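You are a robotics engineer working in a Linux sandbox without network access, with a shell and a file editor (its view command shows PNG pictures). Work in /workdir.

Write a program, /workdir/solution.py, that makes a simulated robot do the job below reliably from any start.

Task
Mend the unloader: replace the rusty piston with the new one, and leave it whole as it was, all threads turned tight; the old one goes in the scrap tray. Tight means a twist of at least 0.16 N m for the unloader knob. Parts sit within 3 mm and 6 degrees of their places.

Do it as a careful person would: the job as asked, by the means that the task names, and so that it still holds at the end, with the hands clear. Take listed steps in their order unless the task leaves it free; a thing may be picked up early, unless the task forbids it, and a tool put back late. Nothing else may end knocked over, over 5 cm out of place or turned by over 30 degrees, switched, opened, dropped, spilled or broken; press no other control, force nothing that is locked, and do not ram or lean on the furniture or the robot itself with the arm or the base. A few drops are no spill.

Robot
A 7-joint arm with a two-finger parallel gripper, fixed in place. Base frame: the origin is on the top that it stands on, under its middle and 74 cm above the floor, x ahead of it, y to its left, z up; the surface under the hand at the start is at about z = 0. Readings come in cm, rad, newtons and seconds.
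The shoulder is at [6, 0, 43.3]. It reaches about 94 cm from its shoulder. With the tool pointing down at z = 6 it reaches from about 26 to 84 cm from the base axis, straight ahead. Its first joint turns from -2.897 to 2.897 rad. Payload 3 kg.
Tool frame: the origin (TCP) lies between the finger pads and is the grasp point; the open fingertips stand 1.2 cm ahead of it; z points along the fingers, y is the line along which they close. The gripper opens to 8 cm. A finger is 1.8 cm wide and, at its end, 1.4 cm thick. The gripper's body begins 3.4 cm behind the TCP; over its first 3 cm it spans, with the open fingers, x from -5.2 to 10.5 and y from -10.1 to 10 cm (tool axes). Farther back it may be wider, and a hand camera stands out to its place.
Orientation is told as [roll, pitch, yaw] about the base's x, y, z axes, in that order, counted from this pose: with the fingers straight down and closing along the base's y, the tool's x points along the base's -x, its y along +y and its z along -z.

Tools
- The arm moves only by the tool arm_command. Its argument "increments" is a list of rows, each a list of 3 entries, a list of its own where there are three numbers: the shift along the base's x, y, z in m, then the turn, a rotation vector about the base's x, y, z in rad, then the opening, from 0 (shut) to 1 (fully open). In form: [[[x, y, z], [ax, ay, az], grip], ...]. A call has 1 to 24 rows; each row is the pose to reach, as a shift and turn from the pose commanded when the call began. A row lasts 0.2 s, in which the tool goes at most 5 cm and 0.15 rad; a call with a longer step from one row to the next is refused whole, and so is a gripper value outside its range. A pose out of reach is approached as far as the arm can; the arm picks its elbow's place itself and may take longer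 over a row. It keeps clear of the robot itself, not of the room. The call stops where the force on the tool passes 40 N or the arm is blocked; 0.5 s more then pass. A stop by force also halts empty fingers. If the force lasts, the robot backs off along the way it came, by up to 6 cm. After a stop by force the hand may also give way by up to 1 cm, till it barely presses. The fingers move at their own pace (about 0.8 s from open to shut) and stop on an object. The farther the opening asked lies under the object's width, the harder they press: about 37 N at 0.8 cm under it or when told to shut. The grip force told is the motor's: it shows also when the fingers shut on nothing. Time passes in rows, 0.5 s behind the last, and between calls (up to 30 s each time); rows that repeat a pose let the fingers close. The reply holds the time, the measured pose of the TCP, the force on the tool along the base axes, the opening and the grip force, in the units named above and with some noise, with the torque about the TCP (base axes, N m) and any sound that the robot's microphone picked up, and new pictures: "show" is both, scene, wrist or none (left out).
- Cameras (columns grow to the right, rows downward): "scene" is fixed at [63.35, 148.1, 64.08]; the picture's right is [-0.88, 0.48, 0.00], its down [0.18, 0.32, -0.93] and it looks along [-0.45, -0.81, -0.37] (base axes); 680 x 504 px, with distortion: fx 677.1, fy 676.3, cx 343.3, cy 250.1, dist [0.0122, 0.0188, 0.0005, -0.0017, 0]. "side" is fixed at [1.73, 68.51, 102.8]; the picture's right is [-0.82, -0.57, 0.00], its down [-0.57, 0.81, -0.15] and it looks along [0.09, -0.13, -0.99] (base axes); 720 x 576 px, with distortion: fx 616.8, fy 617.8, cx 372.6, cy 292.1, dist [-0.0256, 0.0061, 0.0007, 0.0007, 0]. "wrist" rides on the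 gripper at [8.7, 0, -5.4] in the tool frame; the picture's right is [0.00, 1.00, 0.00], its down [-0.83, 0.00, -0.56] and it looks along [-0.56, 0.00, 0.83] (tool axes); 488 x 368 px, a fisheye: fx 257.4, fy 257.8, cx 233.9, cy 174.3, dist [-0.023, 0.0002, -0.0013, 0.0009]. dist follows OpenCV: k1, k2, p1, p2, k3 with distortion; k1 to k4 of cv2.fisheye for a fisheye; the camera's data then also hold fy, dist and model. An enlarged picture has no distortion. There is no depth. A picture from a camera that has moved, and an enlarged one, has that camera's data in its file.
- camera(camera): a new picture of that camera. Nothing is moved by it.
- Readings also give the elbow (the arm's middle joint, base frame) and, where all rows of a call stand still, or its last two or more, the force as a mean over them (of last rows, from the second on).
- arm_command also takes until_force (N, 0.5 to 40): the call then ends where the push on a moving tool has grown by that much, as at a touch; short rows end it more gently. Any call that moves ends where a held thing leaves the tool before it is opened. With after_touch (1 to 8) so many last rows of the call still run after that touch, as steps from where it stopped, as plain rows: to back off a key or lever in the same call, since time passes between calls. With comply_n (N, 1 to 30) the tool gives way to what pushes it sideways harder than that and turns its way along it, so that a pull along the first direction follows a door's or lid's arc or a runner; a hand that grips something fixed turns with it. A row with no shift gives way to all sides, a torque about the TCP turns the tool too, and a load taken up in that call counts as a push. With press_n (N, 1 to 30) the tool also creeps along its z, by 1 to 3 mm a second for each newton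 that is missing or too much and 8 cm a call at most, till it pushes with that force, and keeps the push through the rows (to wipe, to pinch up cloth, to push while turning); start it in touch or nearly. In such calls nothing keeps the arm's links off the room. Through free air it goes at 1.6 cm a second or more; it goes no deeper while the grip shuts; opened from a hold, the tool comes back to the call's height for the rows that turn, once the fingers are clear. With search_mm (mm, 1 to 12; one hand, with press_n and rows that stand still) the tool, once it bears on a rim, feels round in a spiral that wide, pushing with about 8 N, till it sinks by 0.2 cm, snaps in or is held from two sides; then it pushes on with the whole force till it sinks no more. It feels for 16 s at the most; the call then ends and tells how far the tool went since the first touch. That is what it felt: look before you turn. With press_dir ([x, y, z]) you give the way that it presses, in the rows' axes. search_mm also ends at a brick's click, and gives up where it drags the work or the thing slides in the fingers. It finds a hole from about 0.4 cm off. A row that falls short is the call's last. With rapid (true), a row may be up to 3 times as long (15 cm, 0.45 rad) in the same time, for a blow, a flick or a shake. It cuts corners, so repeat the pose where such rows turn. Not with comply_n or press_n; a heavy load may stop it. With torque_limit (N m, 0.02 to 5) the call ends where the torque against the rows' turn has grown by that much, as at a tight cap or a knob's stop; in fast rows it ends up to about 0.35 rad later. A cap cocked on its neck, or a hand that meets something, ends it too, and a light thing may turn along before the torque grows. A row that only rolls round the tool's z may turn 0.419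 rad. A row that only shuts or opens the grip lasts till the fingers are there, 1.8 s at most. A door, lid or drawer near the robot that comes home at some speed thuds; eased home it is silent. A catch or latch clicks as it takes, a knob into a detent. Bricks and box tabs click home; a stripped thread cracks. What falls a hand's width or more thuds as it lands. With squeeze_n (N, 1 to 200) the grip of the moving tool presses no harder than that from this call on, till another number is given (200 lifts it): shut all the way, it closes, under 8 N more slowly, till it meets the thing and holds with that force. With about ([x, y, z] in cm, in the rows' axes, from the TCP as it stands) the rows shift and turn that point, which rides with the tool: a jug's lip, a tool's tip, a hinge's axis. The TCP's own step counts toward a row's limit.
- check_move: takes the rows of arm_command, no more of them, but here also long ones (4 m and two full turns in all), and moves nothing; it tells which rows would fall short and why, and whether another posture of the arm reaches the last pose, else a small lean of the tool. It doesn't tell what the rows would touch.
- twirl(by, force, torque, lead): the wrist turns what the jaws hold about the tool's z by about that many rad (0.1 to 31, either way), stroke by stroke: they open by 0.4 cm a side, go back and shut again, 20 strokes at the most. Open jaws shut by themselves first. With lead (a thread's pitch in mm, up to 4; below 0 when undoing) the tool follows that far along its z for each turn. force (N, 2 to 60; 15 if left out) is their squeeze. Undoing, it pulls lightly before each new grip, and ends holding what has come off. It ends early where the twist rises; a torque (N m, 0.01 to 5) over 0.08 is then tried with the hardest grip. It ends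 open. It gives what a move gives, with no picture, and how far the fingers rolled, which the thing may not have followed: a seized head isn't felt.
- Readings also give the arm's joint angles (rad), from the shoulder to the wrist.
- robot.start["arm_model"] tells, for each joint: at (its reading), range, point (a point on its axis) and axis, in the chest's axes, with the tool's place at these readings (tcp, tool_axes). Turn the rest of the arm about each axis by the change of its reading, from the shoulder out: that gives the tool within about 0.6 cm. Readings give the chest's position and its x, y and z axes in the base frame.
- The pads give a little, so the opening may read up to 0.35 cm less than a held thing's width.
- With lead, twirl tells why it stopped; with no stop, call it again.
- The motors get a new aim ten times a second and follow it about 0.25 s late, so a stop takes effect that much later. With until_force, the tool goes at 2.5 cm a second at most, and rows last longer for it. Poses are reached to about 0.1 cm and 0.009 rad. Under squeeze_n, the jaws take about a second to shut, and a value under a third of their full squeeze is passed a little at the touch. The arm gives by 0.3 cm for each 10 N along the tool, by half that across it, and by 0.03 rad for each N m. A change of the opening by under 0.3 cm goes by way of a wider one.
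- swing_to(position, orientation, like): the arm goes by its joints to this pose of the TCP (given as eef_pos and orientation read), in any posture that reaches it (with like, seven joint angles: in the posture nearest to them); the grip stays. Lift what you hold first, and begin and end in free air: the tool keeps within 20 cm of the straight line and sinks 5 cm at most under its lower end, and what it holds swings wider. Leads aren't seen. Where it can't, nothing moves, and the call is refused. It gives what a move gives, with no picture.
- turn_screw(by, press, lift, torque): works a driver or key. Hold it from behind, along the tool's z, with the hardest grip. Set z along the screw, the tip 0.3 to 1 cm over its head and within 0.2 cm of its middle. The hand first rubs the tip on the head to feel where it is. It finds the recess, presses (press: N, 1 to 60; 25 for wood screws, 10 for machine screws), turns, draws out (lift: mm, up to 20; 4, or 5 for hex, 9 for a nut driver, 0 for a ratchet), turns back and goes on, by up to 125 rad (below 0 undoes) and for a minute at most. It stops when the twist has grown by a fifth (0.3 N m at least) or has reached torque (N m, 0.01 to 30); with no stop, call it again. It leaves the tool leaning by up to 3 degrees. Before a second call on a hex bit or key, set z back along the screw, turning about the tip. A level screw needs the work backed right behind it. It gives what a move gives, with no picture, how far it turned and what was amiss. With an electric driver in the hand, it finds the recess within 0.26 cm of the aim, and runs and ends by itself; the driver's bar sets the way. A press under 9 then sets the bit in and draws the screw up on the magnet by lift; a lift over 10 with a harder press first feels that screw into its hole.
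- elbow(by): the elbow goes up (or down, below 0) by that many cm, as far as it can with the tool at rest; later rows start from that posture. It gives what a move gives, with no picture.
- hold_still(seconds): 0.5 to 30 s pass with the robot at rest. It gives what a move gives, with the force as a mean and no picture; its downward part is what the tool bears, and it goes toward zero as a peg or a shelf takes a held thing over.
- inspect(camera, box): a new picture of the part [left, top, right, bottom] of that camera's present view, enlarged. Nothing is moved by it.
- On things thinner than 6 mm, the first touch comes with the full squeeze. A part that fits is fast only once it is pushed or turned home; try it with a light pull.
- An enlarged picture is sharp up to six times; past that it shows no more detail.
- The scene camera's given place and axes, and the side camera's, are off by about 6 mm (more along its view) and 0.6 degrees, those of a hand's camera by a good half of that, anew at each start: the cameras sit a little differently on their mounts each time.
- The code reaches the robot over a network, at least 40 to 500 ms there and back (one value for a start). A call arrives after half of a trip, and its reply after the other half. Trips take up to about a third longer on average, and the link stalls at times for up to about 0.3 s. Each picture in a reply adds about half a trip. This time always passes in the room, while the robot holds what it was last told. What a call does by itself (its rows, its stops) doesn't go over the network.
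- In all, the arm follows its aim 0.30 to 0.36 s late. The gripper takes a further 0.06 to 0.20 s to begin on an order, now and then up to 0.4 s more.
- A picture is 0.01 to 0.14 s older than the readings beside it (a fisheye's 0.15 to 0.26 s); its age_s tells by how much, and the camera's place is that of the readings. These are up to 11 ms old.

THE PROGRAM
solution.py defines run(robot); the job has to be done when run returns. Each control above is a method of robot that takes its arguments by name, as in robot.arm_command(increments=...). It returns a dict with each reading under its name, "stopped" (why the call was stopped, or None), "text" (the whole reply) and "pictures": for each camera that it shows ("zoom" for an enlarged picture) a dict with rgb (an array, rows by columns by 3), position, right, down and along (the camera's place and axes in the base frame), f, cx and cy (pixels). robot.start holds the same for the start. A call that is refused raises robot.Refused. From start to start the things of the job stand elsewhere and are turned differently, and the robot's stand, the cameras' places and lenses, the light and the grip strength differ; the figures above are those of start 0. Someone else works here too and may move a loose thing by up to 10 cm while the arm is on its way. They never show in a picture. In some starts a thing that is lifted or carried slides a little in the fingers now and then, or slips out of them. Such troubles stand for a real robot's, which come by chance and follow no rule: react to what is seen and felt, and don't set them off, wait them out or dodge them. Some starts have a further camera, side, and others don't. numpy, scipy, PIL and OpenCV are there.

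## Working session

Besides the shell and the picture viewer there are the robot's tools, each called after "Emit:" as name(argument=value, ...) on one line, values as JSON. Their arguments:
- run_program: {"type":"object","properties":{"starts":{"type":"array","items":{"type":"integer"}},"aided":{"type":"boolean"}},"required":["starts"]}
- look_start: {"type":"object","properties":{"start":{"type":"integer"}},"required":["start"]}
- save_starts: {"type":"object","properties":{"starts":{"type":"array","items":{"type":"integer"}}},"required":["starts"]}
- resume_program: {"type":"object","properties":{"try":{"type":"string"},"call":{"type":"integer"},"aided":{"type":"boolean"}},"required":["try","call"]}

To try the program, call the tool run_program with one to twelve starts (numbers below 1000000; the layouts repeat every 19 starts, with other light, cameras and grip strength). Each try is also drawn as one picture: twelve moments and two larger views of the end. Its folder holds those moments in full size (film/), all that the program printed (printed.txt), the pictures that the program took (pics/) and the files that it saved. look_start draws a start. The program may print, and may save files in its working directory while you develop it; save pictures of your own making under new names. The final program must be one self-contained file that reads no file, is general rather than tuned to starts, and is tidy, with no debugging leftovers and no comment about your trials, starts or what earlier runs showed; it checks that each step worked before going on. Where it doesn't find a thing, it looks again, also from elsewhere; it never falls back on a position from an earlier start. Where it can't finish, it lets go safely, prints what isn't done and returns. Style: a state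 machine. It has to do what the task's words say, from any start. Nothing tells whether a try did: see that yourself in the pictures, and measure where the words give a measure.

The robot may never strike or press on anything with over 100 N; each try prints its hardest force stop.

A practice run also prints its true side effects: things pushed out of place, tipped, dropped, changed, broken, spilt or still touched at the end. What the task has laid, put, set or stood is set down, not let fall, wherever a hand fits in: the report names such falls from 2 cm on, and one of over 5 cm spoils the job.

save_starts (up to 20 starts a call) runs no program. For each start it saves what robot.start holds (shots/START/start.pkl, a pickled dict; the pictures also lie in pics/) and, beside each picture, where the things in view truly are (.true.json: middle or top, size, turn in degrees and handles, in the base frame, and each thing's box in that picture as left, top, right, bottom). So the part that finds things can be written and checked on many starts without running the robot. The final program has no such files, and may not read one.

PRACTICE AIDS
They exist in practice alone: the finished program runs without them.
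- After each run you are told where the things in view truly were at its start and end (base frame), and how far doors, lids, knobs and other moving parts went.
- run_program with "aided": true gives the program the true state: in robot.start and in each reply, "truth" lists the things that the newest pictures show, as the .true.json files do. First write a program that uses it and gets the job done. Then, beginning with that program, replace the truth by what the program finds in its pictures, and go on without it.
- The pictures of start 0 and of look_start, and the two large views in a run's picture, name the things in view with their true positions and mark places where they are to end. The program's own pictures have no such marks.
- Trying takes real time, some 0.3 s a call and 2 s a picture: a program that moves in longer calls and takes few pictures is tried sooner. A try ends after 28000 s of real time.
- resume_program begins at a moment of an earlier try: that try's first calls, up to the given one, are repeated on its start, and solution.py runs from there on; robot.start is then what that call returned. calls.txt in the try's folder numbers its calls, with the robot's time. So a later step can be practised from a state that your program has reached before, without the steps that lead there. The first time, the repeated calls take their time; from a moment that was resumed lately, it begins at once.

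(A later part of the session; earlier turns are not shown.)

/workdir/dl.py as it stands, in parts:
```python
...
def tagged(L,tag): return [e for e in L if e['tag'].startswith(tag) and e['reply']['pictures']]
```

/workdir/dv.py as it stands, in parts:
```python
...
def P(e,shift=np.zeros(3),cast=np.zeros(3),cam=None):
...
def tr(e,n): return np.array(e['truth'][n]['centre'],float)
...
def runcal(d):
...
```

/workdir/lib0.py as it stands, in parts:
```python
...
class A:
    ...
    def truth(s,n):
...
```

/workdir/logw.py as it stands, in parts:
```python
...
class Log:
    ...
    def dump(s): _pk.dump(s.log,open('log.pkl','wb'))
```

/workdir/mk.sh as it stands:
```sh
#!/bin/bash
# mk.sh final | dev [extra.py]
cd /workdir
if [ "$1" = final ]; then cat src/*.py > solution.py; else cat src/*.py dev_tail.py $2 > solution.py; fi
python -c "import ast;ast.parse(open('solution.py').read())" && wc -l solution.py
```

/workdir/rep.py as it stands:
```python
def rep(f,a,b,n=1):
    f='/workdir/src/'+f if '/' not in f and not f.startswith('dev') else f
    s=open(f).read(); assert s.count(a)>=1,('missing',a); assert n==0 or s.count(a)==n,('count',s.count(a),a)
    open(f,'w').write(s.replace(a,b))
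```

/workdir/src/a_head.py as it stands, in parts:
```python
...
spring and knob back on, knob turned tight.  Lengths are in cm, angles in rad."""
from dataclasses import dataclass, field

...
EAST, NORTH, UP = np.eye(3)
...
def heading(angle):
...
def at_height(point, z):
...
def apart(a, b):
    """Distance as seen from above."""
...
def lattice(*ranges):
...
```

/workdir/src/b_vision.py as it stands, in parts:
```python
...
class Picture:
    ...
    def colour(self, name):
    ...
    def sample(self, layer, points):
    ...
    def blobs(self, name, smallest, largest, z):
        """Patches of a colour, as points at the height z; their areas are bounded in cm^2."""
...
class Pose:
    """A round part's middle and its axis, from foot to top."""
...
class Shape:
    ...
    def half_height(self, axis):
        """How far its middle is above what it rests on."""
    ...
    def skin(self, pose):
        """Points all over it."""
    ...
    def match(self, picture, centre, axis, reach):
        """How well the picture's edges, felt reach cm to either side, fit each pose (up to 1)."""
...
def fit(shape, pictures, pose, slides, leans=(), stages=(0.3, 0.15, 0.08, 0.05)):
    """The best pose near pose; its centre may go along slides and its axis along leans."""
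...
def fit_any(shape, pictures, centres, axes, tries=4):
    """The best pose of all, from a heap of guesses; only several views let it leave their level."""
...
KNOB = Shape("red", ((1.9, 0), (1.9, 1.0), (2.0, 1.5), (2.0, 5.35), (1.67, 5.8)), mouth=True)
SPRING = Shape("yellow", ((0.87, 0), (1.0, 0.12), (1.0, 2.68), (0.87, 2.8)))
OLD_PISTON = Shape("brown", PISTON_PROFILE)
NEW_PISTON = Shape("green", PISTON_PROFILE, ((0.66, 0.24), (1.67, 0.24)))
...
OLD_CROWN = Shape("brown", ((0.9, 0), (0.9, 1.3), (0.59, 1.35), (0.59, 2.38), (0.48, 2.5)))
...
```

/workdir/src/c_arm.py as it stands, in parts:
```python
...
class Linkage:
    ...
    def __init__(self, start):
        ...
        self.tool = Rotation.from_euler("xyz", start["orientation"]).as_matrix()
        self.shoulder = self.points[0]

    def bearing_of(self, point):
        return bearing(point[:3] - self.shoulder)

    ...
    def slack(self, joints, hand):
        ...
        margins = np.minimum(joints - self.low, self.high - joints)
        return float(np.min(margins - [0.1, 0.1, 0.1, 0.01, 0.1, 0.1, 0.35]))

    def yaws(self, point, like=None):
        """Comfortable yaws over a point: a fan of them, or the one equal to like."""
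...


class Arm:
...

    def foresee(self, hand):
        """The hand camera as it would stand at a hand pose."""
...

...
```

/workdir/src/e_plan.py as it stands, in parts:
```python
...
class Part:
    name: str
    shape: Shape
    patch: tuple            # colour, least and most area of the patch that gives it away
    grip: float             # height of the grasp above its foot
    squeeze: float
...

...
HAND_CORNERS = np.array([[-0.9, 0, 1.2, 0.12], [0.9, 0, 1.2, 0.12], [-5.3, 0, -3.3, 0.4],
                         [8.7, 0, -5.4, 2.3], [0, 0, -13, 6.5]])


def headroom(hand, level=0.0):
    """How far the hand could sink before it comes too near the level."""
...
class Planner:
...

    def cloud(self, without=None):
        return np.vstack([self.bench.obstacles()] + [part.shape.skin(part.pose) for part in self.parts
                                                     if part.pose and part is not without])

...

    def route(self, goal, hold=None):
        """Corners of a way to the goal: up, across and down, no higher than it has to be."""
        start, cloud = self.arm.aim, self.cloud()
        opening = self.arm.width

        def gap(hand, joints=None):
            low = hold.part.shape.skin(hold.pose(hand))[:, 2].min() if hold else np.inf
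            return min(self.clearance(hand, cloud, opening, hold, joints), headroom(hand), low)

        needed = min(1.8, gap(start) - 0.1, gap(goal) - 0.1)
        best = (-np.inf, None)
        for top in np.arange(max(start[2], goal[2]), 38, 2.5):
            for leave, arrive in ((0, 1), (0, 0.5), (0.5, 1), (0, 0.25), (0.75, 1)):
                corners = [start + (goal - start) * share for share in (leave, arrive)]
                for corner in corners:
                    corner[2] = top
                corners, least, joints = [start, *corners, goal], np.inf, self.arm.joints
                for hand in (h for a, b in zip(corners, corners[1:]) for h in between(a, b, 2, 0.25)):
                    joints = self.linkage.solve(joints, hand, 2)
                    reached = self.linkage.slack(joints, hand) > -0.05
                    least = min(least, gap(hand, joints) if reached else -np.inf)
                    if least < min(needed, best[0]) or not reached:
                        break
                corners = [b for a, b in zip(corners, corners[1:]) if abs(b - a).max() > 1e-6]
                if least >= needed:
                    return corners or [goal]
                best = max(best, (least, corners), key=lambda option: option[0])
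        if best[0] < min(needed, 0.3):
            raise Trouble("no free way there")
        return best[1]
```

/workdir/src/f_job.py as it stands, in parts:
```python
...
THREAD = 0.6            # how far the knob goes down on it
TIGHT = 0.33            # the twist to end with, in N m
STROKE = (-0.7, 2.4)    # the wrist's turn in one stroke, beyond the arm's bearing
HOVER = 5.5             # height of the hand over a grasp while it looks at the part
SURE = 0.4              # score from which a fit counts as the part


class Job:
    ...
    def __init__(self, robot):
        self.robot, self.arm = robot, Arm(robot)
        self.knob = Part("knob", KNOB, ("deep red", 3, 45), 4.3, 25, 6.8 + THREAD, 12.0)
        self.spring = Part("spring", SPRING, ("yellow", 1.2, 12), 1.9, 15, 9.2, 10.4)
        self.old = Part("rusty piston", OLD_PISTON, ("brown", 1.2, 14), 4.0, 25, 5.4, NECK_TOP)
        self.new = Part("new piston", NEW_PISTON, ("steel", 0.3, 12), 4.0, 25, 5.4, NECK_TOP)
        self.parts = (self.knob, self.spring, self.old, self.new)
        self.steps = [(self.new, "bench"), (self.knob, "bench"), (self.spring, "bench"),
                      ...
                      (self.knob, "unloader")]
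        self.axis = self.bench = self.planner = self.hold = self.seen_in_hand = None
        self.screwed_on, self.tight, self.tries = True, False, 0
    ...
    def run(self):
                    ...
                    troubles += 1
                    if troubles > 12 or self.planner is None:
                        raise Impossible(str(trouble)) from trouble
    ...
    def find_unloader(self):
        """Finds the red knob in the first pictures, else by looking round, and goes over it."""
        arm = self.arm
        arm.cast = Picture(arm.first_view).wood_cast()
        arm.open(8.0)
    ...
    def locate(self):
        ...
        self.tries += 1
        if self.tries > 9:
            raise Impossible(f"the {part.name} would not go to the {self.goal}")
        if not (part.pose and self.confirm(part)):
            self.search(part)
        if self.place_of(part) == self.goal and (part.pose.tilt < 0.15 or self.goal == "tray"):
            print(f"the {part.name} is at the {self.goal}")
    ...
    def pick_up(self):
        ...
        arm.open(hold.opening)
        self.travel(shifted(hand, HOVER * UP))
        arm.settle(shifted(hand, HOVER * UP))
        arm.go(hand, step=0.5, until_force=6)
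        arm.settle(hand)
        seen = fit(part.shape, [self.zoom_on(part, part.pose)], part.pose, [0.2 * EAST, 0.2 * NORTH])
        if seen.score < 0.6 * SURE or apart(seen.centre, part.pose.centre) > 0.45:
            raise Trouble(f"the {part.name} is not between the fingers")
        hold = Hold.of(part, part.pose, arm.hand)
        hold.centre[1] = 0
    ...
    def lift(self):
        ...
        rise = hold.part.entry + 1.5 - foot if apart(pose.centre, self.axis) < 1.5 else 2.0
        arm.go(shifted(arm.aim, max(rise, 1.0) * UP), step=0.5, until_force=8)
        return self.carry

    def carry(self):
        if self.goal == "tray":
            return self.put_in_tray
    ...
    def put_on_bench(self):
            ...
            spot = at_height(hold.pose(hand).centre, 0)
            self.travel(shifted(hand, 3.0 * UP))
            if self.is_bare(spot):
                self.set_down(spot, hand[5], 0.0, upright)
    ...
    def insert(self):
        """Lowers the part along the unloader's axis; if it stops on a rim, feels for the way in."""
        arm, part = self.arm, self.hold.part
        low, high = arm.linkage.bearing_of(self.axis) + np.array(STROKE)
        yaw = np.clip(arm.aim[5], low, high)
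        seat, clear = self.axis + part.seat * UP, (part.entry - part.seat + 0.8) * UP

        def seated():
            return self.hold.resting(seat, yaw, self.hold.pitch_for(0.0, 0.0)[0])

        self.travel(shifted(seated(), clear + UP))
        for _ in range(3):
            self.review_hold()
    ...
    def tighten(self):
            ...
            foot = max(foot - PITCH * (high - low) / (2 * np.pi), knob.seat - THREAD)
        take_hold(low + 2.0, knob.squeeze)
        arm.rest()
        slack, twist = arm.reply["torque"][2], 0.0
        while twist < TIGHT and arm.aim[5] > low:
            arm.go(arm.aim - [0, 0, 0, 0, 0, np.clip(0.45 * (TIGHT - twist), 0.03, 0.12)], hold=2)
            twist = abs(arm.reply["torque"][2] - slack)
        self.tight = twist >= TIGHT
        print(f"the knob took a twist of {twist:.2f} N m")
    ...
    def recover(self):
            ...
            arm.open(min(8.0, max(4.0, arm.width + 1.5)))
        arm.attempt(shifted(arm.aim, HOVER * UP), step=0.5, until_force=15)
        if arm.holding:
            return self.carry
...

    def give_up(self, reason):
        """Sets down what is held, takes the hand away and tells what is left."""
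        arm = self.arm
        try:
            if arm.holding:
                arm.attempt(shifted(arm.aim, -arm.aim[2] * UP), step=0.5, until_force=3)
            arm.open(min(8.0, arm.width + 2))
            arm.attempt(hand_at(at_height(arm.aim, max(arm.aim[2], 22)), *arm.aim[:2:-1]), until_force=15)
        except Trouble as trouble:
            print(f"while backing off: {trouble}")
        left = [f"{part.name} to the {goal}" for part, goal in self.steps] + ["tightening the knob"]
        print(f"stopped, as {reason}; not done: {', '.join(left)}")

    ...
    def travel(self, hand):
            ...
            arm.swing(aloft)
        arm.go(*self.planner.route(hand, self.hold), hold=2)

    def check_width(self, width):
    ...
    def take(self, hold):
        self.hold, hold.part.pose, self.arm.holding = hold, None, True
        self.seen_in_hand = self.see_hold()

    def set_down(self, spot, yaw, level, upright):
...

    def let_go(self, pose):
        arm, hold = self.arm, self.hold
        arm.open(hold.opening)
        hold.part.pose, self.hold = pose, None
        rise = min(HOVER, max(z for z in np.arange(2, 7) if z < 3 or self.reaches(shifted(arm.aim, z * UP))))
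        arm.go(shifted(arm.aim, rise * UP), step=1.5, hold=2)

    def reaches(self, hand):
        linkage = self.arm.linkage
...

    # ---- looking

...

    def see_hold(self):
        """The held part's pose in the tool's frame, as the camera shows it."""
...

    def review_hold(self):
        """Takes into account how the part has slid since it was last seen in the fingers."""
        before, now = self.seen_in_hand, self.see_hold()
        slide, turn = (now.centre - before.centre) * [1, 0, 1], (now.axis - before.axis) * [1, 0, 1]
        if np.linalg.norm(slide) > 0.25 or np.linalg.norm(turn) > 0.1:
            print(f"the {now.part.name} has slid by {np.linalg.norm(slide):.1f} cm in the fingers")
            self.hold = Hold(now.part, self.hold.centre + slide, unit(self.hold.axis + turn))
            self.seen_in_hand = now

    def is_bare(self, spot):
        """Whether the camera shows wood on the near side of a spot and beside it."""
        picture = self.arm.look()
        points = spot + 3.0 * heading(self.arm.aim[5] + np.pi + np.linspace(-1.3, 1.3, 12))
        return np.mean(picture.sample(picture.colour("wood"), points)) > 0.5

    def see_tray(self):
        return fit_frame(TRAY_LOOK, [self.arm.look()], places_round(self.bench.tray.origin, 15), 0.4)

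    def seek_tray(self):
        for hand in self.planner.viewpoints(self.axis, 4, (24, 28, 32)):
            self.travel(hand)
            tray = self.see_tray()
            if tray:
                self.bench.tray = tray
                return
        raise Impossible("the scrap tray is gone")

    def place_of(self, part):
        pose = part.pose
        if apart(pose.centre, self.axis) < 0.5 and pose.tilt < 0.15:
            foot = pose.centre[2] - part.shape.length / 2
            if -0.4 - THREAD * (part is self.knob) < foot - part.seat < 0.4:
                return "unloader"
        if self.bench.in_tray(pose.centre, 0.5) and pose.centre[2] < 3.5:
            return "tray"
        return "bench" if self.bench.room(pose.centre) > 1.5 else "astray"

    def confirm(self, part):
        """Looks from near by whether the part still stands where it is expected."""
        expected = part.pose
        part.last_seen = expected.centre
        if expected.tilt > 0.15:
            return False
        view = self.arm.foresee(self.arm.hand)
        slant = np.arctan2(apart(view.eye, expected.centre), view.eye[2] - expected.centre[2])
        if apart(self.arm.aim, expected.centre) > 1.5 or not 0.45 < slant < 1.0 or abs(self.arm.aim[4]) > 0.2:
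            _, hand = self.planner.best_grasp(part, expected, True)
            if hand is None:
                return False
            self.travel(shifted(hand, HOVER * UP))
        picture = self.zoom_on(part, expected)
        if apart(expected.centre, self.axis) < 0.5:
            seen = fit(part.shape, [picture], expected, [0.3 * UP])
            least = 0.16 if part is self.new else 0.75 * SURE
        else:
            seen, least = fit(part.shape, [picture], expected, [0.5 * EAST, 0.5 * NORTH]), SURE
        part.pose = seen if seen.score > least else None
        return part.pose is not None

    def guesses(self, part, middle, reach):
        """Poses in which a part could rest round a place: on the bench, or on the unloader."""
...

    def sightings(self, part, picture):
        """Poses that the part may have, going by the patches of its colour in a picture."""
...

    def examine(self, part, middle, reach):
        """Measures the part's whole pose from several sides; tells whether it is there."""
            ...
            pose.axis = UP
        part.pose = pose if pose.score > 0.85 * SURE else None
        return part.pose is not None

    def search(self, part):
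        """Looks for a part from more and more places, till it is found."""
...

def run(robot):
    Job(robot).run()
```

```bash
cd /workdir; python - <<'E'
from rep import rep
# arm
rep('c_arm.py','''        self.shoulder = self.points[0]
''','''        self.shoulder = self.points[0]
        self.heights = np.arange(0, 50, 3.0)
        self.nearest = [self.least_reach(z) for z in self.heights]
''')
rep('c_arm.py','''    def yaws(self, point, like=None):''','''    def least_reach(self, z):
        hands = (hand_at(at_height(self.shoulder + r * EAST, z), 0) for r in np.arange(20, 40, 0.5))
        return next(apart(h, self.shoulder) for h in hands if self.slack(self.upright(h), h) > 0)

    def outward(self, hand):
        """The pose, moved away from the shoulder if the arm cannot fold that far."""
        missing = np.interp(hand[2], self.heights, self.nearest) - apart(hand, self.shoulder)
        return shifted(hand, max(missing, 0) * heading(self.bearing_of(hand)))

    def yaws(self, point, like=None):''')
rep('c_arm.py','[0.1, 0.1, 0.1, 0.01, 0.1, 0.1, 0.35]','[0.1, 0.1, 0.1, 0.03, 0.1, 0.05, 0.35]')
# plan
rep('e_plan.py','''    shape: Shape
    patch''','''    shape: Shape
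    crown: Shape            # its upper end, as far as that shows when it is in the unloader
    patch''')
s=open('src/e_plan.py').read()
i=s.index('    def route(self')
s=s[:i]+'''    def route(self, goal, hold=None):
        """Poses on a way to the goal: up, across above all loose parts, and down."""
        start, cloud, opening = self.arm.aim, self.cloud(), self.arm.width

        def lowest(hand):
            load = hold.part.shape.skin(hold.pose(hand))[:, 2].min() if hold else np.inf
            return min(headroom(hand), load)

        def gap(hand, joints=None):
            return min(self.clearance(hand, cloud, opening, hold, joints), lowest(hand))

        needed = min(1.8, gap(start) - 0.1, gap(goal) - 0.1)
        slack = min(0.0, self.linkage.slack(self.arm.joints, start)) - 0.05
        floor = CRUISE if apart(start, goal) > 2 or abs(goal - start)[3:].max() > 0.3 else 0.0
        bottom = max(hand[2] + max(0, floor - lowest(hand)) for hand in (start, goal))
        best = (-np.inf, None)
        for top in np.arange(bottom, max(38, bottom + 1), 2.5):
            for shares in ((0, 1), (0, 0.5), (0.5, 1), (0, 0.25), (0.75, 1)):
                corners = [start + (goal - start) * share for share in shares]
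                corners = [start, *(shifted(hand, (top - hand[2]) * UP) for hand in corners), goal]
                way = [self.linkage.outward(hand) for a, b in zip(corners, corners[1:])
                       if abs(b - a).max() > 1e-6 for hand in between(a, b, 3, 0.125)][:-1] + [goal]
                least, joints = np.inf, self.arm.joints
                for hand in way:
                    joints = self.linkage.solve(joints, hand, 2)
                    reached = self.linkage.slack(joints, hand) > slack
                    least = min(least, gap(hand, joints)) if reached else -np.inf
                    if least <= best[0]:
                        break
                if least >= needed:
                    return way
                best = max(best, (least, way), key=lambda option: option[0])
        if best[0] < min(needed, 0.3):
            raise Trouble("no free way there")
        return best[1]


'''
s=s.replace('''def headroom(hand, level=0.0):''','''CRUISE = 7.3            # no loose part stands as high as this


def headroom(hand, level=0.0):''').replace('''[0, 0, -13, 6.5]])


CRUISE''','''[0, 0, -13, 6.5]])
CRUISE''')
open('src/e_plan.py','w').write(s)
# job
f='f_job.py'
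rep(f,'TIGHT = 0.33            # the twist to end with, in N m','TIGHT = 0.38            # the twist to end with, in N m')
rep(f,'''        self.knob = Part("knob", KNOB, ("deep red", 3, 45), 4.3, 25, 6.8 + THREAD, 12.0)
        self.spring = Part("spring", SPRING, ("yellow", 1.2, 12), 1.9, 15, 9.2, 10.4)
        self.old = Part("rusty piston", OLD_PISTON, ("brown", 1.2, 14), 4.0, 25, 5.4, NECK_TOP)
        self.new = Part("new piston", NEW_PISTON, ("steel", 0.3, 12), 4.0, 25, 5.4, NECK_TOP)
''','''        self.knob = Part("knob", KNOB, KNOB, ("deep red", 3, 45), 4.3, 25, 6.8 + THREAD, 12.0)
        self.spring = Part("spring", SPRING, SPRING, ("yellow", 1.2, 12), 1.9, 15, 9.2, 10.4)
        self.old = Part("rusty piston", OLD_PISTON, OLD_CROWN, ("brown", 1.2, 14), 4, 25, 5.4, NECK_TOP)
        self.new = Part("new piston", NEW_PISTON, NEW_CROWN, ("steel", 0.3, 12), 4, 25, 5.4, NECK_TOP)
''')
rep(f,'self.hold = self.seen_in_hand = None','self.hold = None')
rep(f,'troubles > 12','troubles > 20')
rep(f,'self.tries > 9','self.tries > 14')
rep(f,'''        self.travel(shifted(hand, HOVER * UP))
        arm.settle(shifted(hand, HOVER * UP))
        arm.go(hand, step=0.5, until_force=6)
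        arm.settle(hand)
        seen = fit(part.shape, [self.zoom_on(part, part.pose)], part.pose, [0.2 * EAST, 0.2 * NORTH])
        if seen.score < 0.6 * SURE or apart(seen.centre, part.pose.centre) > 0.45:
            raise Trouble(f"the {part.name} is not between the fingers")
''','''        self.travel(shifted(hand, HOVER * UP))
        arm.go(hand, step=0.5, until_force=6)
        arm.settle(hand)
        if self.place_of(part) != "unloader":
            seen = fit(part.shape, [self.zoom_on(part, part.pose)], part.pose, [0.3 * EAST, 0.3 * NORTH])
            if seen.score < 0.75 * SURE or apart(seen.centre, part.pose.centre) > 0.5:
                raise Trouble(f"the {part.name} is not between the fingers")
''')
rep(f,'''        arm.go(shifted(arm.aim, max(rise, 1.0) * UP), step=0.5, until_force=8)
        return self.carry
''','''        arm.go(shifted(arm.aim, max(rise, 1.0) * UP), step=0.5, until_force=8)
        if self.review_hold():
            return self.lift
        return self.carry
''')
rep(f,'''            self.travel(shifted(hand, 3.0 * UP))
            if self.is_bare(spot):''','''            self.travel(shifted(hand, CRUISE * UP))
            if self.is_bare(spot) or len(spots) == 1:''')
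rep(f,'''        self.travel(shifted(seated(), clear + UP))
        for _ in range(3):''','''        self.travel(shifted(seated(), clear + 1.5 * UP))
        for _ in range(3):''')
rep(f,'''        take_hold(low + 2.0, knob.squeeze)
        arm.rest()
        slack, twist = arm.reply["torque"][2], 0.0
        while twist < TIGHT and arm.aim[5] > low:
            arm.go(arm.aim - [0, 0, 0, 0, 0, np.clip(0.45 * (TIGHT - twist), 0.03, 0.12)], hold=2)
            twist = abs(arm.reply["torque"][2] - slack)
''','''        take_hold(low + 2.0, 200)
        twist = 0.0
        while twist < TIGHT and arm.aim[5] > low:
            arm.go(arm.aim - [0, 0, 0, 0, 0, 0.04], hold=2)
            twist = arm.reply["torque"][2]
            if twist >= TIGHT:
                twist = arm.twist()
''')
rep('c_arm.py','''    def foresee(self, hand):''','''    def twist(self):
        """The lasting torque about the upright, as the median of a few readings."""
        readings = []
        for _ in range(3):
            self.rest()
            readings.append(self.reply["torque"][2])
        return float(np.median(readings))

    def foresee(self, hand):''')
rep(f,'''        arm.attempt(shifted(arm.aim, HOVER * UP), step=0.5, until_force=15)
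        if arm.holding:''','''        self.rise(min(arm.aim[2] + HOVER, 20))
        if arm.holding:''')
s=open('src/f_job.py').read()
i=s.index('    def give_up'); j=s.index('        left = [f"{part.name}')
s=s[:i]+'''    def give_up(self, reason):
        """Sets down what is held, takes the hand away and tells what is left."""
        arm = self.arm
        with suppress(Trouble, Impossible):
            if arm.holding:
                self.put_on_bench()
        with suppress(Trouble):
            if arm.holding:
                arm.attempt(shifted(arm.aim, -arm.aim[2] * UP), step=0.5, until_force=3)
            arm.open(arm.width + 2)
            self.rise(22)
'''+s[j:]
i=s.index('    def let_go'); j=s.index('    # ---- looking')
s=s[:i]+'''    def let_go(self, pose):
        arm, hold = self.arm, self.hold
        arm.open(hold.opening)
        hold.part.pose, self.hold = pose, None
        over = arm.linkage.outward(shifted(arm.aim, HOVER * UP))
        arm.go(shifted(arm.aim, 2.5 * UP), over, step=1.5, hold=2)

'''+s[j:]
i=s.index('    def see_hold'); j=s.index('    def see_tray')
s=s[:i]+'''    def review_hold(self):
        """Looks whether the part has slid or turned in the fingers, and takes that into account."""
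        hand, hold, shape = self.arm.hand, self.hold, self.hold.part.shape
        pose, side = hold.pose(hand), axes_of(hand)[:, 1]
        picture = self.zoom_on(hold.part, pose)
        centres = pose.centre + np.arange(-2, 0.7, 0.1)[:, None] * UP
        pose.centre = centres[np.argmax(shape.match(picture, centres, pose.axis + 0 * centres, 0.12))]
        seen = fit(shape, [picture], pose, [0.15 * UP, 0.05 * side, 0.04 * np.cross(side, UP)],
                   [0.08 * np.cross(side, pose.axis)], (0.15, 0.08, 0.05))
        now = Hold.of(hold.part, seen, hand)
        now.centre[1] = hold.centre[1]
        slide, turn = np.linalg.norm([now.centre - hold.centre, now.axis - hold.axis], axis=1)
        if seen.score < SURE or (slide < 0.35 and turn < 0.15):
            return False
        print(f"the {hold.part.name} has slid by {slide:.1f} cm and {turn:.2f} rad in the fingers")
        self.hold = now
        return True

    def is_bare(self, spot):
        """Whether the camera shows nothing but wood round a spot."""
        picture = self.arm.look()
        points = Frame(spot, self.arm.aim[5]).outer(lattice(np.arange(-3, 1.1), np.arange(-3, 3.1), [0]))
        return np.mean(picture.sample(picture.colour("wood"), points) > 0.3) > 0.85

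'''+s[j:]
i=s.index('    def place_of'); j=s.index('    def guesses')
s=s[:i]+'''    def place_of(self, part):
        pose = part.pose
        if apart(pose.centre, self.axis) < 0.5 and pose.tilt < 0.15:
            foot = pose.centre[2] - part.shape.length / 2
            if -0.4 - THREAD * (part is self.knob) < foot - part.seat < 0.4:
                return "unloader"
        if self.bench.in_tray(pose.centre, 0.5) and pose.centre[2] < 3.5:
            return "tray"
        return "bench" if pose.centre[2] < part.shape.length / 2 + 0.3 else "astray"

    def confirm(self, part):
        """Looks from near by whether the part stands where it is expected, and measures it there."""
        arm, expected = self.arm, part.pose
        if expected.tilt > 0.15:
            return False
        if apart(arm.aim, expected.centre) > 1.5 or abs(arm.aim[4]) > 0.2 or not (
                HOVER - 1 < arm.aim[2] - expected.centre[2] < HOVER + 4):
            _, hand = self.planner.best_grasp(part, expected, True)
            if hand is None:
                return False
            self.travel(shifted(hand, HOVER * UP))
        picture = self.zoom_on(part, expected)
        if apart(expected.centre, self.axis) < 0.9:
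            above = (part.shape.length - part.crown.length) / 2 * UP
            crown = Pose(at_height(self.axis, expected.centre[2]) + above)
            seen = fit(part.crown, [picture], crown, [0.3 * UP])
            seen.centre -= above
        else:
            seen = fit(part.shape, [picture], expected, [0.5 * EAST, 0.5 * NORTH])
        part.pose = seen if seen.score > 0.9 * SURE else None
        return part.pose is not None

'''+s[j:]
i=s.index('    def sightings'); j=s.index('    def examine')
s=s[:i]+'''    def sightings(self, part):
        """Poses that the part may have, going by the patches of its colour in the present view."""
        bench, poses = self.bench, []
        spots = [spot for spot in self.arm.look().blobs(*part.patch, part.shape.length / 2)
                 if apart(spot, self.axis) < 45 and not bench.under_leaflet(spot, -2)
                 and not bench.bulky[bench.cell(spot)]]
        for spot in sorted(spots, key=lambda spot: apart(spot, part.last_seen))[:4]:
            if all(apart(spot, pose.centre) > 3 and pose.score < CLEAR for pose in poses):
                picture = self.arm.zoom(spot, 5.5)
                poses.append(fit_any(part.shape, [picture], *self.guesses(part, spot, 2.5)))
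        return [pose for pose in poses if pose.score > 0.6 * SURE]

'''+s[j:]
i=s.index('    def search'); j=s.index('def run(robot)')
s=s[:i]+'''    def verify(self, part, pose):
        part.pose = pose
        return self.confirm(part) or self.examine(part, pose.centre, 1.5)

    def search(self, part):
        """Looks for a part from more and more places, till it is found."""
        near = at_height(part.last_seen, 0)
        covered = any(other.pose and other is not part and other.seat >= part.seat
                      and self.place_of(other) == "unloader" for other in self.parts)
        if apart(near, self.axis) < 3 and not covered:
            part.pose = part.standing(self.axis + part.seat * UP)
            if self.confirm(part):
                return
        for middle in [near] + [near + 14 * heading(turn) for turn in np.arange(4) * np.pi / 2]:
            part.pose, doubtful = None, []
            for hand in self.planner.viewpoints(middle, 4 if middle is near else 2, (24, 28, 32)):
                self.travel(hand)
                for pose in self.sightings(part):
                    if pose.score < CLEAR:
                        doubtful.append(pose)
                    elif self.verify(part, pose):
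                        return
            doubtful.sort(key=lambda pose: 0.01 * apart(pose.centre, near) - pose.score)
            for number, pose in enumerate(doubtful[:4]):
                fresh = all(apart(pose.centre, other.centre) > 2 for other in doubtful[:number])
                if fresh and self.verify(part, pose):
                    return
            if middle is near and apart(near, self.axis) < 15 and self.examine(part, self.axis + 4 * UP, 6.5):
                return
        raise Impossible(f"the {part.name} was not found")


'''+s[j:]
open('src/f_job.py','w').write(s)
rep(f,'''        if not (part.pose and self.confirm(part)):
            self.search(part)
''','''        if part.pose:
            part.last_seen = part.pose.centre
        if not (part.pose and self.confirm(part)):
            self.search(part)
''')
rep(f,'''        self.seen_in_hand = self.see_hold()
''','')
rep(f,'''        arm = self.arm
        if abs(arm.joints[2]) > 1.3:''','''        arm = self.arm
        if abs(arm.joints[2]) > 1.3 and apart(arm.aim, hand) > 5:''')
rep(f,'''        arm.go(*self.planner.route(hand, self.hold), hold=2)
''','''        arm.go(*self.planner.route(arm.linkage.outward(hand), self.hold), hold=2)

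    def rise(self, z):
        """Goes up to a height, gently, and only as far as nothing is in the way."""
        arm = self.arm
        way = between(arm.aim, shifted(arm.aim, max(z - arm.aim[2], 1) * UP), 0.5, 1)
        arm.attempt(*map(arm.linkage.outward, way), until_force=15)
''')
rep(f,'''SURE = 0.4              # score from which a fit counts as the part
''','''SURE = 0.4              # score from which a fit counts as the part
CLEAR = 0.48            # score from which a sighting from afar is followed up at once
''')
rep('a_head.py','from dataclasses','from contextlib import suppress\nfrom dataclasses')
rep('e_plan.py','''    def cloud(self, without=None):
        return np.vstack([self.bench.obstacles()] + [part.shape.skin(part.pose) for part in self.parts
                                                     if part.pose and part is not without])''','''    def cloud(self, without=None):
        loose = [part.shape.skin(part.pose) for part in self.parts if part.pose and part is not without]
        return np.vstack([self.bench.obstacles(), *loose])''')
E
cat > dev_tail.py <<'E'

# ================= dev harness (not part of the final program)
import pickle as _pk, time as _time, traceback as _tb, builtins as _bi
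_T=open('trace.txt','w')
def _tr(*a): _bi.print(*a,file=_T,flush=True)
def print(*a,**k):
    _tr('>>',*a)
    if ' is at the ' not in str(a[0]): _bi.print(*a,**k)
class _Log:
    def __init__(s,robot):
        s.robot=robot; s.start=robot.start; s.Refused=robot.Refused; s.log=[]; s.tag=''; s.truth={}; s.t=0; s.hook=None; s.add('start',{},robot.start)
    def add(s,name,k,r):
        e={a:b for a,b in r.items() if a not in('pictures',)}
        e['pictures']={c:{**{a:b for a,b in p.items() if a!='rgb'},'png':cv2.imencode('.jpg',p['rgb'],[1,97,cv2.IMWRITE_JPEG_SAMPLING_FACTOR,cv2.IMWRITE_JPEG_SAMPLING_FACTOR_444])[1]} for c,p in (r.get('pictures') or {}).items()}
        for t in r.get('truth',[]): s.truth[t['name']]=t
        s.t=r.get('t',s.t)
        s.log.append(dict(name=name,args=k,tag=s.tag,reply=e))
    def __getattr__(s,name):
        def f(**k):
            if s.hook: k=s.hook(name,k) or k
            r=getattr(s.robot,name)(**k); s.add(name,k,r); return r
        return f
_N={'knob':'unloader knob','spring':'unloader spring'}
def run(robot):
    if 'wrist' not in (robot.start.get('pictures') or {}):
        _c=robot.camera(camera='wrist'); robot.start['pictures']=_c['pictures']; robot.start['truth']=_c.get('truth',[])
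    L=_Log(robot); job=Job(L); np.set_printoptions(precision=2,suppress=True); L.job=job
    def tru(part):
        t=L.truth.get(_N.get(part.name,part.name)); return t and '%s tilt %s yaw %s'%(t['centre'],t['tilt'],t['yaw'])
    def show(p): return p and '%s ax%s s%.2f'%(p.centre,p.axis,p.score)
    def wrapm(name,state):
        f=getattr(job,name)
        def g(*a,**k):
            old=L.tag; L.tag=name+(' '+job.part.name if job.steps else '')
            if state: _tr('[%d t%.0f] %s'%(len(L.log),L.t,L.tag))
            try: r=f(*a,**k)
            finally: L.tag=old
            if name in('confirm','examine'): _tr('     ',len(L.log)-1,name,r,show(a[0].pose),'| true',tru(a[0]) or '')
            if name=='sightings': _tr('     ',len(L.log)-1,'sightings',[show(p) for p in r])
            if name=='is_bare' and not r: _tr('      not bare',a)
            if name=='review_hold':
                t=L.truth.get(_N.get(job.hold.part.name,job.hold.part.name))
                _tr('      hold',job.hold.centre,job.hold.axis,'| true',t and ((t['centre']-job.arm.hand[:3])@axes_of(job.arm.hand),t['tilt']) or '')
            if name=='survey': _tr('      K',job.axis,job.arm.shift,'%.2f'%job.knob.pose.score,tru(job.knob) or '',[f and round(f.score,2) for f in(job.bench.plate,job.bench.tray,job.bench.leaflet)])
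            return r
        g.__name__=name; setattr(job,name,g)
    for n in 'find_unloader survey locate unscrew pick_up lift put_on_bench put_in_tray insert tighten check_knob finish recover'.split(): wrapm(n,True)
    for n in 'confirm examine sightings review_hold search is_bare'.split(): wrapm(n,False)
    try:
        if 'DEV' in globals(): DEV(L,job)
        job.run()
    except Exception: print('CRASH',_tb.format_exc(limit=-4))
    finally: _pk.dump(L.log,open('log.pkl','wb'))
E
./mk.sh dev
cat > t22.py <<'E'
from dv import *
class B:
    def level(s,p): return np.zeros(p.shape[:-1])
    def in_unloader(s,p): return np.zeros(p.shape[:-1],bool)
class J: bench=B(); axis=np.array([999.,999,0])
part=Part('n',NEW_PISTON,None,None,4,25,5.4,7.9)
ims=[]
for d in sorted(glob.glob('runs/014*')):
    L,cast,shift,K=runcal(d); es=tagged(L,'examine new'); gs=[]
    for e in es:
        if gs and e['i']-gs[-1][-1]['i']<=3 and len(gs[-1])<3: gs[-1].append(e)
        else: gs.append([e])
    for g in gs:
        ps=[P(e,shift,cast) for e in g]; spot=at_height(g[0]['state']['eef_pos'],2.5)
        f=fit_any(NEW_PISTON,ps,*Job.guesses(J,part,spot,1.5)); print(d,g[0]['i'],f,tr(g[0],'new piston'))
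t=time.time(); lk=Linkage(L[0]['reply']); print(time.time()-t,np.array(lk.nearest))
E
python t22.py
```

```text
1601 solution.py
runs/014_start0 37 Pose(centre=array([34.97, 64.84,  1.83]), axis=array([ 0.25,  0.24, -0.94]), score=0.16659233188952094) [ 4.2 58.8  2.5]
runs/014_start0 50 Pose(centre=array([37.34, 67.09,  1.36]), axis=array([-0.66, -0.75, -0.08]), score=0.1735100851101445) [ 4.2 58.8  2.5]
runs/014_start0 58 Pose(centre=array([12.2 , 47.96,  2.36]), axis=array([-0.1 , -0.04,  0.99]), score=0.18497550725757272) [ 4.2 58.8  2.5]
runs/014_start21 37 Pose(centre=array([ 23.07, -55.15,   2.51]), axis=array([0.  , 0.01, 1.  ]), score=0.512140430331215) [ 23.1 -55.1   2.5]
runs/014_start6 36 Pose(centre=array([ 68.4 , -38.43,   2.03]), axis=array([ 0.22, -0.31, -0.92]), score=0.15862048016019437) [ 57.  -27.6   2.5]
runs/014_start6 42 Pose(centre=array([ 56.98, -27.67,   2.5 ]), axis=array([-0.01,  0.  ,  1.  ]), score=0.37850688729874254) [ 57.  -27.6   2.5]
0.2190532684326172 [26.  24.5 24.  26.5 28.5 30.  31.  31.  31.  31.  30.  28.5 27.  24.  20.  20.  20. ]
```

```bash
cd /workdir; python - <<'E'
from rep import rep
f='f_job.py'
rep(f,'''        arm, hold = self.arm, self.hold
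        pose = hold.pose(arm.aim)
        foot = pose.centre[2] - hold.part.shape.half_height(pose.axis)
        rise = hold.part.entry + 1.5 - foot if apart(pose.centre, self.axis) < 1.5 else 2.0
        arm.go(shifted(arm.aim, max(rise, 1.0) * UP), step=0.5, until_force=8)
        if self.review_hold():
            return self.lift
        return self.carry
''','''        arm, part = self.arm, self.hold.part
        for _ in range(2):
            pose = self.hold.pose(arm.aim)
            foot = pose.centre[2] - part.shape.half_height(pose.axis)
            rise = part.entry + 1.8 - foot if apart(pose.centre, self.axis) < 1.5 else 2.0
            arm.go(shifted(arm.aim, max(rise, 0.5) * UP), step=0.5, hold=2, until_force=8)
            if not self.review_hold():
                break
        return self.carry
''')
rep(f,"pose.score > 0.85 * SURE else None","pose.score > 0.75 * SURE else None")
E
./mk.sh dev
cat > sm.py <<'E'
import sys,glob,re,pickle
for d in sorted(glob.glob('runs/'+sys.argv[1]+'*'),key=lambda d:int(d.split('start')[1])):
    T=open(d+'/trace.txt').read().split('\n'); L=pickle.load(open(d+'/log.pkl','rb'))
    print('==',d,'calls',len(L),'searchmm',[e['tag'][7:] for e in L if 'search_mm' in e['args']],'swings',sum(e['name']=='swing_to' for e in L)-5,
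      'heard',[(i,l[7:]) for i,e in enumerate(L) for l in e['reply'].get('text','').split('\n') if l.startswith('heard')])
    for l in T:
        if re.search(r'>>(?!.* is at the )|False|examine|not bare|recover',l) and 'done: the new' not in l: print('  ',l.strip()[:170])
E
```

```text
1602 solution.py
```

Emit:
run_program(starts=[12,2,3,4,5,7,8,27,31], aided=true)

```text
start 12: the program ran to its end; ended at 682 s after 343 calls; force stops 0; side effects: none; picture: runs/017_start12/film.png
truly, at the start (base frame, cm): new piston middle [54.9, 5.6, 2.5], turned 65.0 degrees; unloader knob middle [40.0, 16.0, 9.7], turned 180.0 degrees; scrap top [23.5, 14.0, 0.4], turned 177.0 degrees; manifold nut middle [66.4, 17.5, 1.0], turned 20.0 degrees; manifold nut middle [66.2, 11.2, 1.0], turned 45.0 degrees; unloader leaflet middle [39.5, -11.5, 13.3], turned 172.0 degrees; seal housing middle [72.1, 17.5, 0.6], turned 5.0 degrees; water seal middle [71.7, 11.2, 0.5], turned 5.0 degrees; scrap tray middle [23.5, 14.0, 1.6], turned 177.0 degrees; pump manifold middle [76.0, 2.5, 2.6], turned -177.0 degrees; seal housing middle [77.9, 17.5, 0.6], turned 48.0 degrees; water seal middle [77.5, 11.2, 0.5], turned 48.0 degrees
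truly, at the end (base frame, cm): new piston middle [40.0, 16.0, 7.9], turned 68.0 degrees; unloader knob middle [40.0, 16.0, 9.7], turned -29.0 degrees; rusty piston middle [26.7, 13.9, 2.9], turned 38.0 degrees; scrap top [23.5, 14.0, 0.4], turned 177.0 degrees; scrap tray middle [23.5, 14.0, 1.6], turned 177.0 degrees; unloader leaflet middle [39.5, -11.5, 13.3], turned 172.0 degrees; manifold nut middle [66.4, 17.5, 1.0], turned 20.0 degrees; manifold nut middle [66.2, 11.2, 1.0], turned 45.0 degrees; seal housing middle [72.1, 17.5, 0.6], turned 5.0 degrees; water seal middle [71.7, 11.2, 0.5], turned 5.0 degrees; pump manifold middle [76.0, 2.5, 2.6], turned -177.0 degrees; water seal middle [77.5, 11.2, 0.5], turned 48.0 degrees; seal housing middle [77.9, 17.5, 0.6], turned 48.0 degrees
the spring has slid by 0.2 cm and 0.17 rad in the fingers
the knob took a twist of 0.46 N m
done: the new piston is in, the knob is tight and the rusty piston is in the tray

start 2: the program ran to its end; ended at 911 s after 493 calls; force stops 0; side effects: none; picture: runs/017_start2/film.png
truly, at the start (base frame, cm): new piston middle [23.1, -55.1, 2.5], turned 62.0 degrees; unloader knob middle [16.0, -45.0, 9.7], turned 90.0 degrees; scrap top [14.0, -28.5, 0.4], turned 87.0 degrees; manifold nut middle [17.5, -71.4, 1.0], turned -70.0 degrees; unloader leaflet middle [-8.4, -44.5, 13.3], turned 78.0 degrees; manifold nut middle [11.2, -71.2, 1.0], turned -45.0 degrees; scrap tray middle [14.0, -28.5, 1.6], turned 87.0 degrees; seal housing middle [17.5, -77.1, 0.6], turned -85.0 degrees; water seal middle [11.2, -76.7, 0.5], turned -85.0 degrees
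truly, at the end (base frame, cm): new piston middle [16.0, -45.0, 7.9], turned 46.0 degrees; unloader knob middle [16.0, -45.0, 9.7], turned -122.0 degrees; rusty piston middle [14.3, -28.3, 2.9], turned 94.0 degrees; scrap top [14.0, -28.5, 0.4], turned 87.0 degrees; scrap tray middle [14.0, -28.5, 1.6], turned 87.0 degrees; unloader leaflet middle [-8.4, -44.5, 13.3], turned 78.0 degrees; manifold nut middle [17.5, -71.4, 1.0], turned -70.0 degrees; manifold nut middle [11.2, -71.2, 1.0], turned -45.0 degrees; seal housing middle [17.5, -77.1, 0.6], turned -85.0 degrees; water seal middle [11.2, -76.7, 0.5], turned -85.0 degrees; pump manifold middle [2.5, -81.0, 2.6], turned 93.0 degrees; water seal middle [11.2, -82.5, 0.5], turned -42.0 degrees; seal housing middle [17.5, -82.9, 0.6], turned -42.0 degrees
put_on_bench: the part left the fingers
put_on_bench: the part left the fingers
put_on_bench: the part left the fingers
put_on_bench: the part left the fingers
the knob took a twist of 0.60 N m
done: the new piston is in, the knob is tight and the rusty piston is in the tray

start 3: the program ran to its end; ended at 477 s after 327 calls; force stops 0; side effects: none; picture: runs/017_start3/film.png
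truly, at the start (base frame, cm): new piston middle [4.0, -61.3, 2.5], turned 158.0 degrees; unloader knob middle [11.0, -45.0, 9.7], turned 90.0 degrees; scrap top [9.0, -28.5, 0.4], turned 87.0 degrees; scrap tray middle [9.0, -28.5, 1.6], turned 87.0 degrees
truly, at the end (base frame, cm): new piston middle [11.0, -45.0, 7.9], turned 157.0 degrees; unloader knob middle [11.0, -45.0, 9.7], turned -139.0 degrees; rusty piston middle [9.0, -28.3, 2.9], turned 90.0 degrees; scrap top [9.0, -28.5, 0.4], turned 87.0 degrees; scrap tray middle [9.0, -28.5, 1.6], turned 87.0 degrees; unloader leaflet middle [-20.1, -44.9, 13.3], turned 94.0 degrees; manifold nut middle [12.5, -71.4, 1.0], turned -70.0 degrees; manifold nut middle [6.2, -71.2, 1.0], turned -45.0 degrees; seal housing middle [12.5, -77.1, 0.6], turned -85.0 degrees; water seal middle [6.2, -76.7, 0.5], turned -85.0 degrees; pump manifold middle [-2.5, -81.0, 2.6], turned 93.0 degrees; water seal middle [6.2, -82.5, 0.5], turned -42.0 degrees; seal housing middle [12.5, -82.9, 0.6], turned -42.0 degrees
the knob took a twist of 0.40 N m
done: the new piston is in, the knob is tight and the rusty piston is in the tray

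start 4: the program ran to its end; ended at 466 s after 330 calls; force stops 0; side effects: none; picture: runs/017_start4/film.png
truly, at the start (base frame, cm): new piston middle [39.9, 59.7, 2.5], turned -21.0 degrees; unloader knob middle [41.7, 50.2, 9.7], turned -135.0 degrees; scrap top [31.5, 37.1, 0.4], turned -138.0 degrees; scrap tray middle [31.5, 37.1, 1.6], turned -138.0 degrees; unloader leaflet middle [53.9, 28.2, 13.3], turned -127.0 degrees
truly, at the end (base frame, cm): new piston middle [41.7, 50.2, 7.9], turned -21.0 degrees; unloader knob middle [41.7, 50.2, 9.7], turned 25.0 degrees; rusty piston middle [31.5, 36.8, 2.9], turned 163.0 degrees; scrap top [31.5, 37.1, 0.4], turned -138.0 degrees; scrap tray middle [31.5, 37.1, 1.6], turned -138.0 degrees; unloader leaflet middle [53.9, 28.2, 13.3], turned -127.0 degrees; manifold nut middle [59.3, 69.9, 1.0], turned 65.0 degrees; manifold nut middle [63.7, 65.3, 1.0], turned 90.0 degrees; seal housing middle [63.4, 73.9, 0.6], turned 50.0 degrees; water seal middle [67.5, 69.2, 0.5], turned 50.0 degrees; pump manifold middle [76.7, 66.1, 2.6], turned -132.0 degrees; water seal middle [71.6, 73.3, 0.5], turned 93.0 degrees; seal housing middle [67.5, 78.1, 0.6], turned 93.0 degrees
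the knob took a twist of 0.38 N m
done: the new piston is in, the knob is tight and the rusty piston is in the tray

start 5: the program ran to its end; ended at 572 s after 331 calls; force stops 0; side effects: none; picture: runs/017_start5/film.png
truly, at the start (base frame, cm): new piston middle [71.5, -13.8, 2.5], turned -49.0 degrees; unloader knob middle [57.3, -20.5, 9.7], turned 135.0 degrees; scrap top [44.2, -10.2, 0.4], turned 132.0 degrees; unloader leaflet middle [39.6, -49.0, 13.3], turned 131.0 degrees
truly, at the end (base frame, cm): new piston middle [57.3, -20.5, 7.9], turned -49.0 degrees; unloader knob middle [57.3, -20.5, 9.7], turned -87.0 degrees; rusty piston middle [44.5, -9.7, 2.9], turned 74.0 degrees; scrap top [44.2, -10.2, 0.4], turned 132.0 degrees; scrap tray middle [44.2, -10.2, 1.6], turned 132.0 degrees; manifold nut middle [77.0, -38.1, 1.0], turned -25.0 degrees; manifold nut middle [72.4, -42.4, 1.0], turned 0.0 degrees; unloader leaflet middle [39.6, -49.0, 13.3], turned 131.0 degrees; seal housing middle [81.1, -42.1, 0.6], turned -40.0 degrees; water seal middle [76.3, -46.3, 0.5], turned -40.0 degrees; pump manifold middle [73.2, -55.5, 2.6], turned 138.0 degrees; water seal middle [80.4, -50.4, 0.5], turned 3.0 degrees; seal housing middle [85.2, -46.2, 0.6], turned 3.0 degrees
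the knob took a twist of 0.55 N m
done: the new piston is in, the knob is tight and the rusty piston is in the tray

start 7: the program ran to its end; ended at 581 s after 323 calls; force stops 0; side effects: none; picture: runs/017_start7/film.png
truly, at the start (base frame, cm): new piston middle [40.6, 66.7, 2.5], turned 165.0 degrees; unloader knob middle [41.7, 50.2, 9.7], turned -135.0 degrees; scrap top [31.5, 37.1, 0.4], turned -138.0 degrees; unloader leaflet middle [69.3, 29.9, 13.3], turned -121.0 degrees
truly, at the end (base frame, cm): new piston middle [41.7, 50.2, 7.9], turned 164.0 degrees; unloader knob middle [41.7, 50.2, 9.7], turned 6.0 degrees; rusty piston middle [31.4, 36.7, 2.9], turned 158.0 degrees; scrap top [31.5, 37.1, 0.4], turned -138.0 degrees; scrap tray middle [31.5, 37.1, 1.6], turned -138.0 degrees; manifold nut middle [59.3, 69.9, 1.0], turned 65.0 degrees; manifold nut middle [63.7, 65.3, 1.0], turned 90.0 degrees; unloader leaflet middle [69.3, 29.9, 13.3], turned -121.0 degrees; seal housing middle [63.4, 73.9, 0.6], turned 50.0 degrees; water seal middle [67.5, 69.2, 0.5], turned 50.0 degrees; pump manifold middle [76.7, 66.1, 2.6], turned -132.0 degrees; water seal middle [71.6, 73.3, 0.5], turned 93.0 degrees; seal housing middle [67.5, 78.1, 0.6], turned 93.0 degrees
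the knob took a twist of 0.72 N m
done: the new piston is in, the knob is tight and the rusty piston is in the tray

start 8: the program ran to its end; ended at 530 s after 337 calls; force stops 0; side effects: none; picture: runs/017_start8/film.png
truly, at the start (base frame, cm): new piston middle [75.2, 21.6, 2.5], turned 90.0 degrees; unloader knob middle [60.0, 11.0, 9.7], turned 180.0 degrees; scrap top [43.5, 9.0, 0.4], turned 177.0 degrees; trigger lock middle [18.4, 62.0, 1.0], turned 85.0 degrees
truly, at the end (base frame, cm): new piston middle [60.0, 11.0, 7.9], turned 89.0 degrees; unloader knob middle [60.0, 11.0, 9.7], turned -50.0 degrees; rusty piston middle [43.4, 9.0, 2.9], turned 159.0 degrees; scrap top [43.5, 9.0, 0.4], turned 177.0 degrees; scrap tray middle [43.5, 9.0, 1.6], turned 177.0 degrees; manifold nut middle [86.4, 12.5, 1.0], turned 20.0 degrees; manifold nut middle [86.2, 6.2, 1.0], turned 45.0 degrees; unloader leaflet middle [46.6, -20.8, 13.3], turned -170.0 degrees; seal housing middle [92.1, 12.5, 0.6], turned 5.0 degrees; water seal middle [91.7, 6.2, 0.5], turned 5.0 degrees; pump manifold middle [96.0, -2.5, 2.6], turned -177.0 degrees; water seal middle [97.5, 6.2, 0.5], turned 48.0 degrees; seal housing middle [97.9, 12.5, 0.6], turned 48.0 degrees
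the knob took a twist of 1.18 N m
done: the new piston is in, the knob is tight and the rusty piston is in the tray

start 27: the program ran to its end; ended at 431 s after 296 calls; force stops 0; side effects: none; picture: runs/017_start27/film.png
truly, at the start (base frame, cm): new piston middle [75.2, 21.6, 2.5], turned 90.0 degrees; unloader knob middle [60.0, 11.0, 9.7], turned 180.0 degrees; scrap top [43.5, 9.0, 0.4], turned 177.0 degrees; scrap tray middle [43.5, 9.0, 1.6], turned 177.0 degrees; unloader leaflet middle [46.6, -20.8, 13.3], turned -170.0 degrees
truly, at the end (base frame, cm): new piston middle [90.6, 35.1, 0.9], turned -137.0 degrees; unloader spring middle [62.1, 22.9, 1.4], turned -129.0 degrees; unloader knob middle [58.0, -1.1, 2.9], turned -97.0 degrees; rusty piston middle [43.3, 9.0, 2.9], turned 117.0 degrees; scrap top [43.5, 9.0, 0.4], turned 177.0 degrees; scrap tray middle [43.5, 9.0, 1.6], turned 177.0 degrees; manifold nut middle [86.4, 12.5, 1.0], turned 20.0 degrees; manifold nut middle [86.2, 6.2, 1.0], turned 45.0 degrees; seal housing middle [92.1, 12.5, 0.6], turned 5.0 degrees; water seal middle [91.7, 6.2, 0.5], turned 5.0 degrees; unloader leaflet middle [46.6, -20.8, 13.3], turned -170.0 degrees; seal housing middle [97.9, 12.5, 0.6], turned 48.0 degrees; water seal middle [97.5, 6.2, 0.5], turned 48.0 degrees; pump manifold middle [96.0, -2.5, 2.6], turned -177.0 degrees
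insert: the part left the fingers
stopped, as the new piston was not found; not done: new piston to the unloader, spring to the unloader, knob to the unloader, tightening the knob

start 31: the program ran to its end; ended at 583 s after 340 calls; force stops 0; side effects: none; picture: runs/017_start31/film.png
truly, at the start (base frame, cm): new piston middle [54.9, 5.6, 2.5], turned 65.0 degrees; unloader knob middle [40.0, 16.0, 9.7], turned 180.0 degrees; scrap top [23.5, 14.0, 0.4], turned 177.0 degrees
truly, at the end (base frame, cm): new piston middle [40.0, 16.0, 7.9], turned 55.0 degrees; unloader knob middle [40.0, 16.0, 9.7], turned -57.0 degrees; rusty piston middle [26.8, 14.0, 2.9], turned -158.0 degrees; scrap top [23.5, 14.0, 0.4], turned 177.0 degrees; scrap tray middle [23.5, 14.0, 1.6], turned 177.0 degrees; unloader leaflet middle [39.5, -11.5, 13.3], turned 172.0 degrees; manifold nut middle [66.4, 17.5, 1.0], turned 20.0 degrees; manifold nut middle [66.2, 11.2, 1.0], turned 45.0 degrees; seal housing middle [72.1, 17.5, 0.6], turned 5.0 degrees; water seal middle [71.7, 11.2, 0.5], turned 5.0 degrees; pump manifold middle [76.0, 2.5, 2.6], turned -177.0 degrees; water seal middle [77.5, 11.2, 0.5], turned 48.0 degrees; seal housing middle [77.9, 17.5, 0.6], turned 48.0 degrees
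the knob took a twist of 0.55 N m
done: the new piston is in, the knob is tight and the rusty piston is in the tray
```

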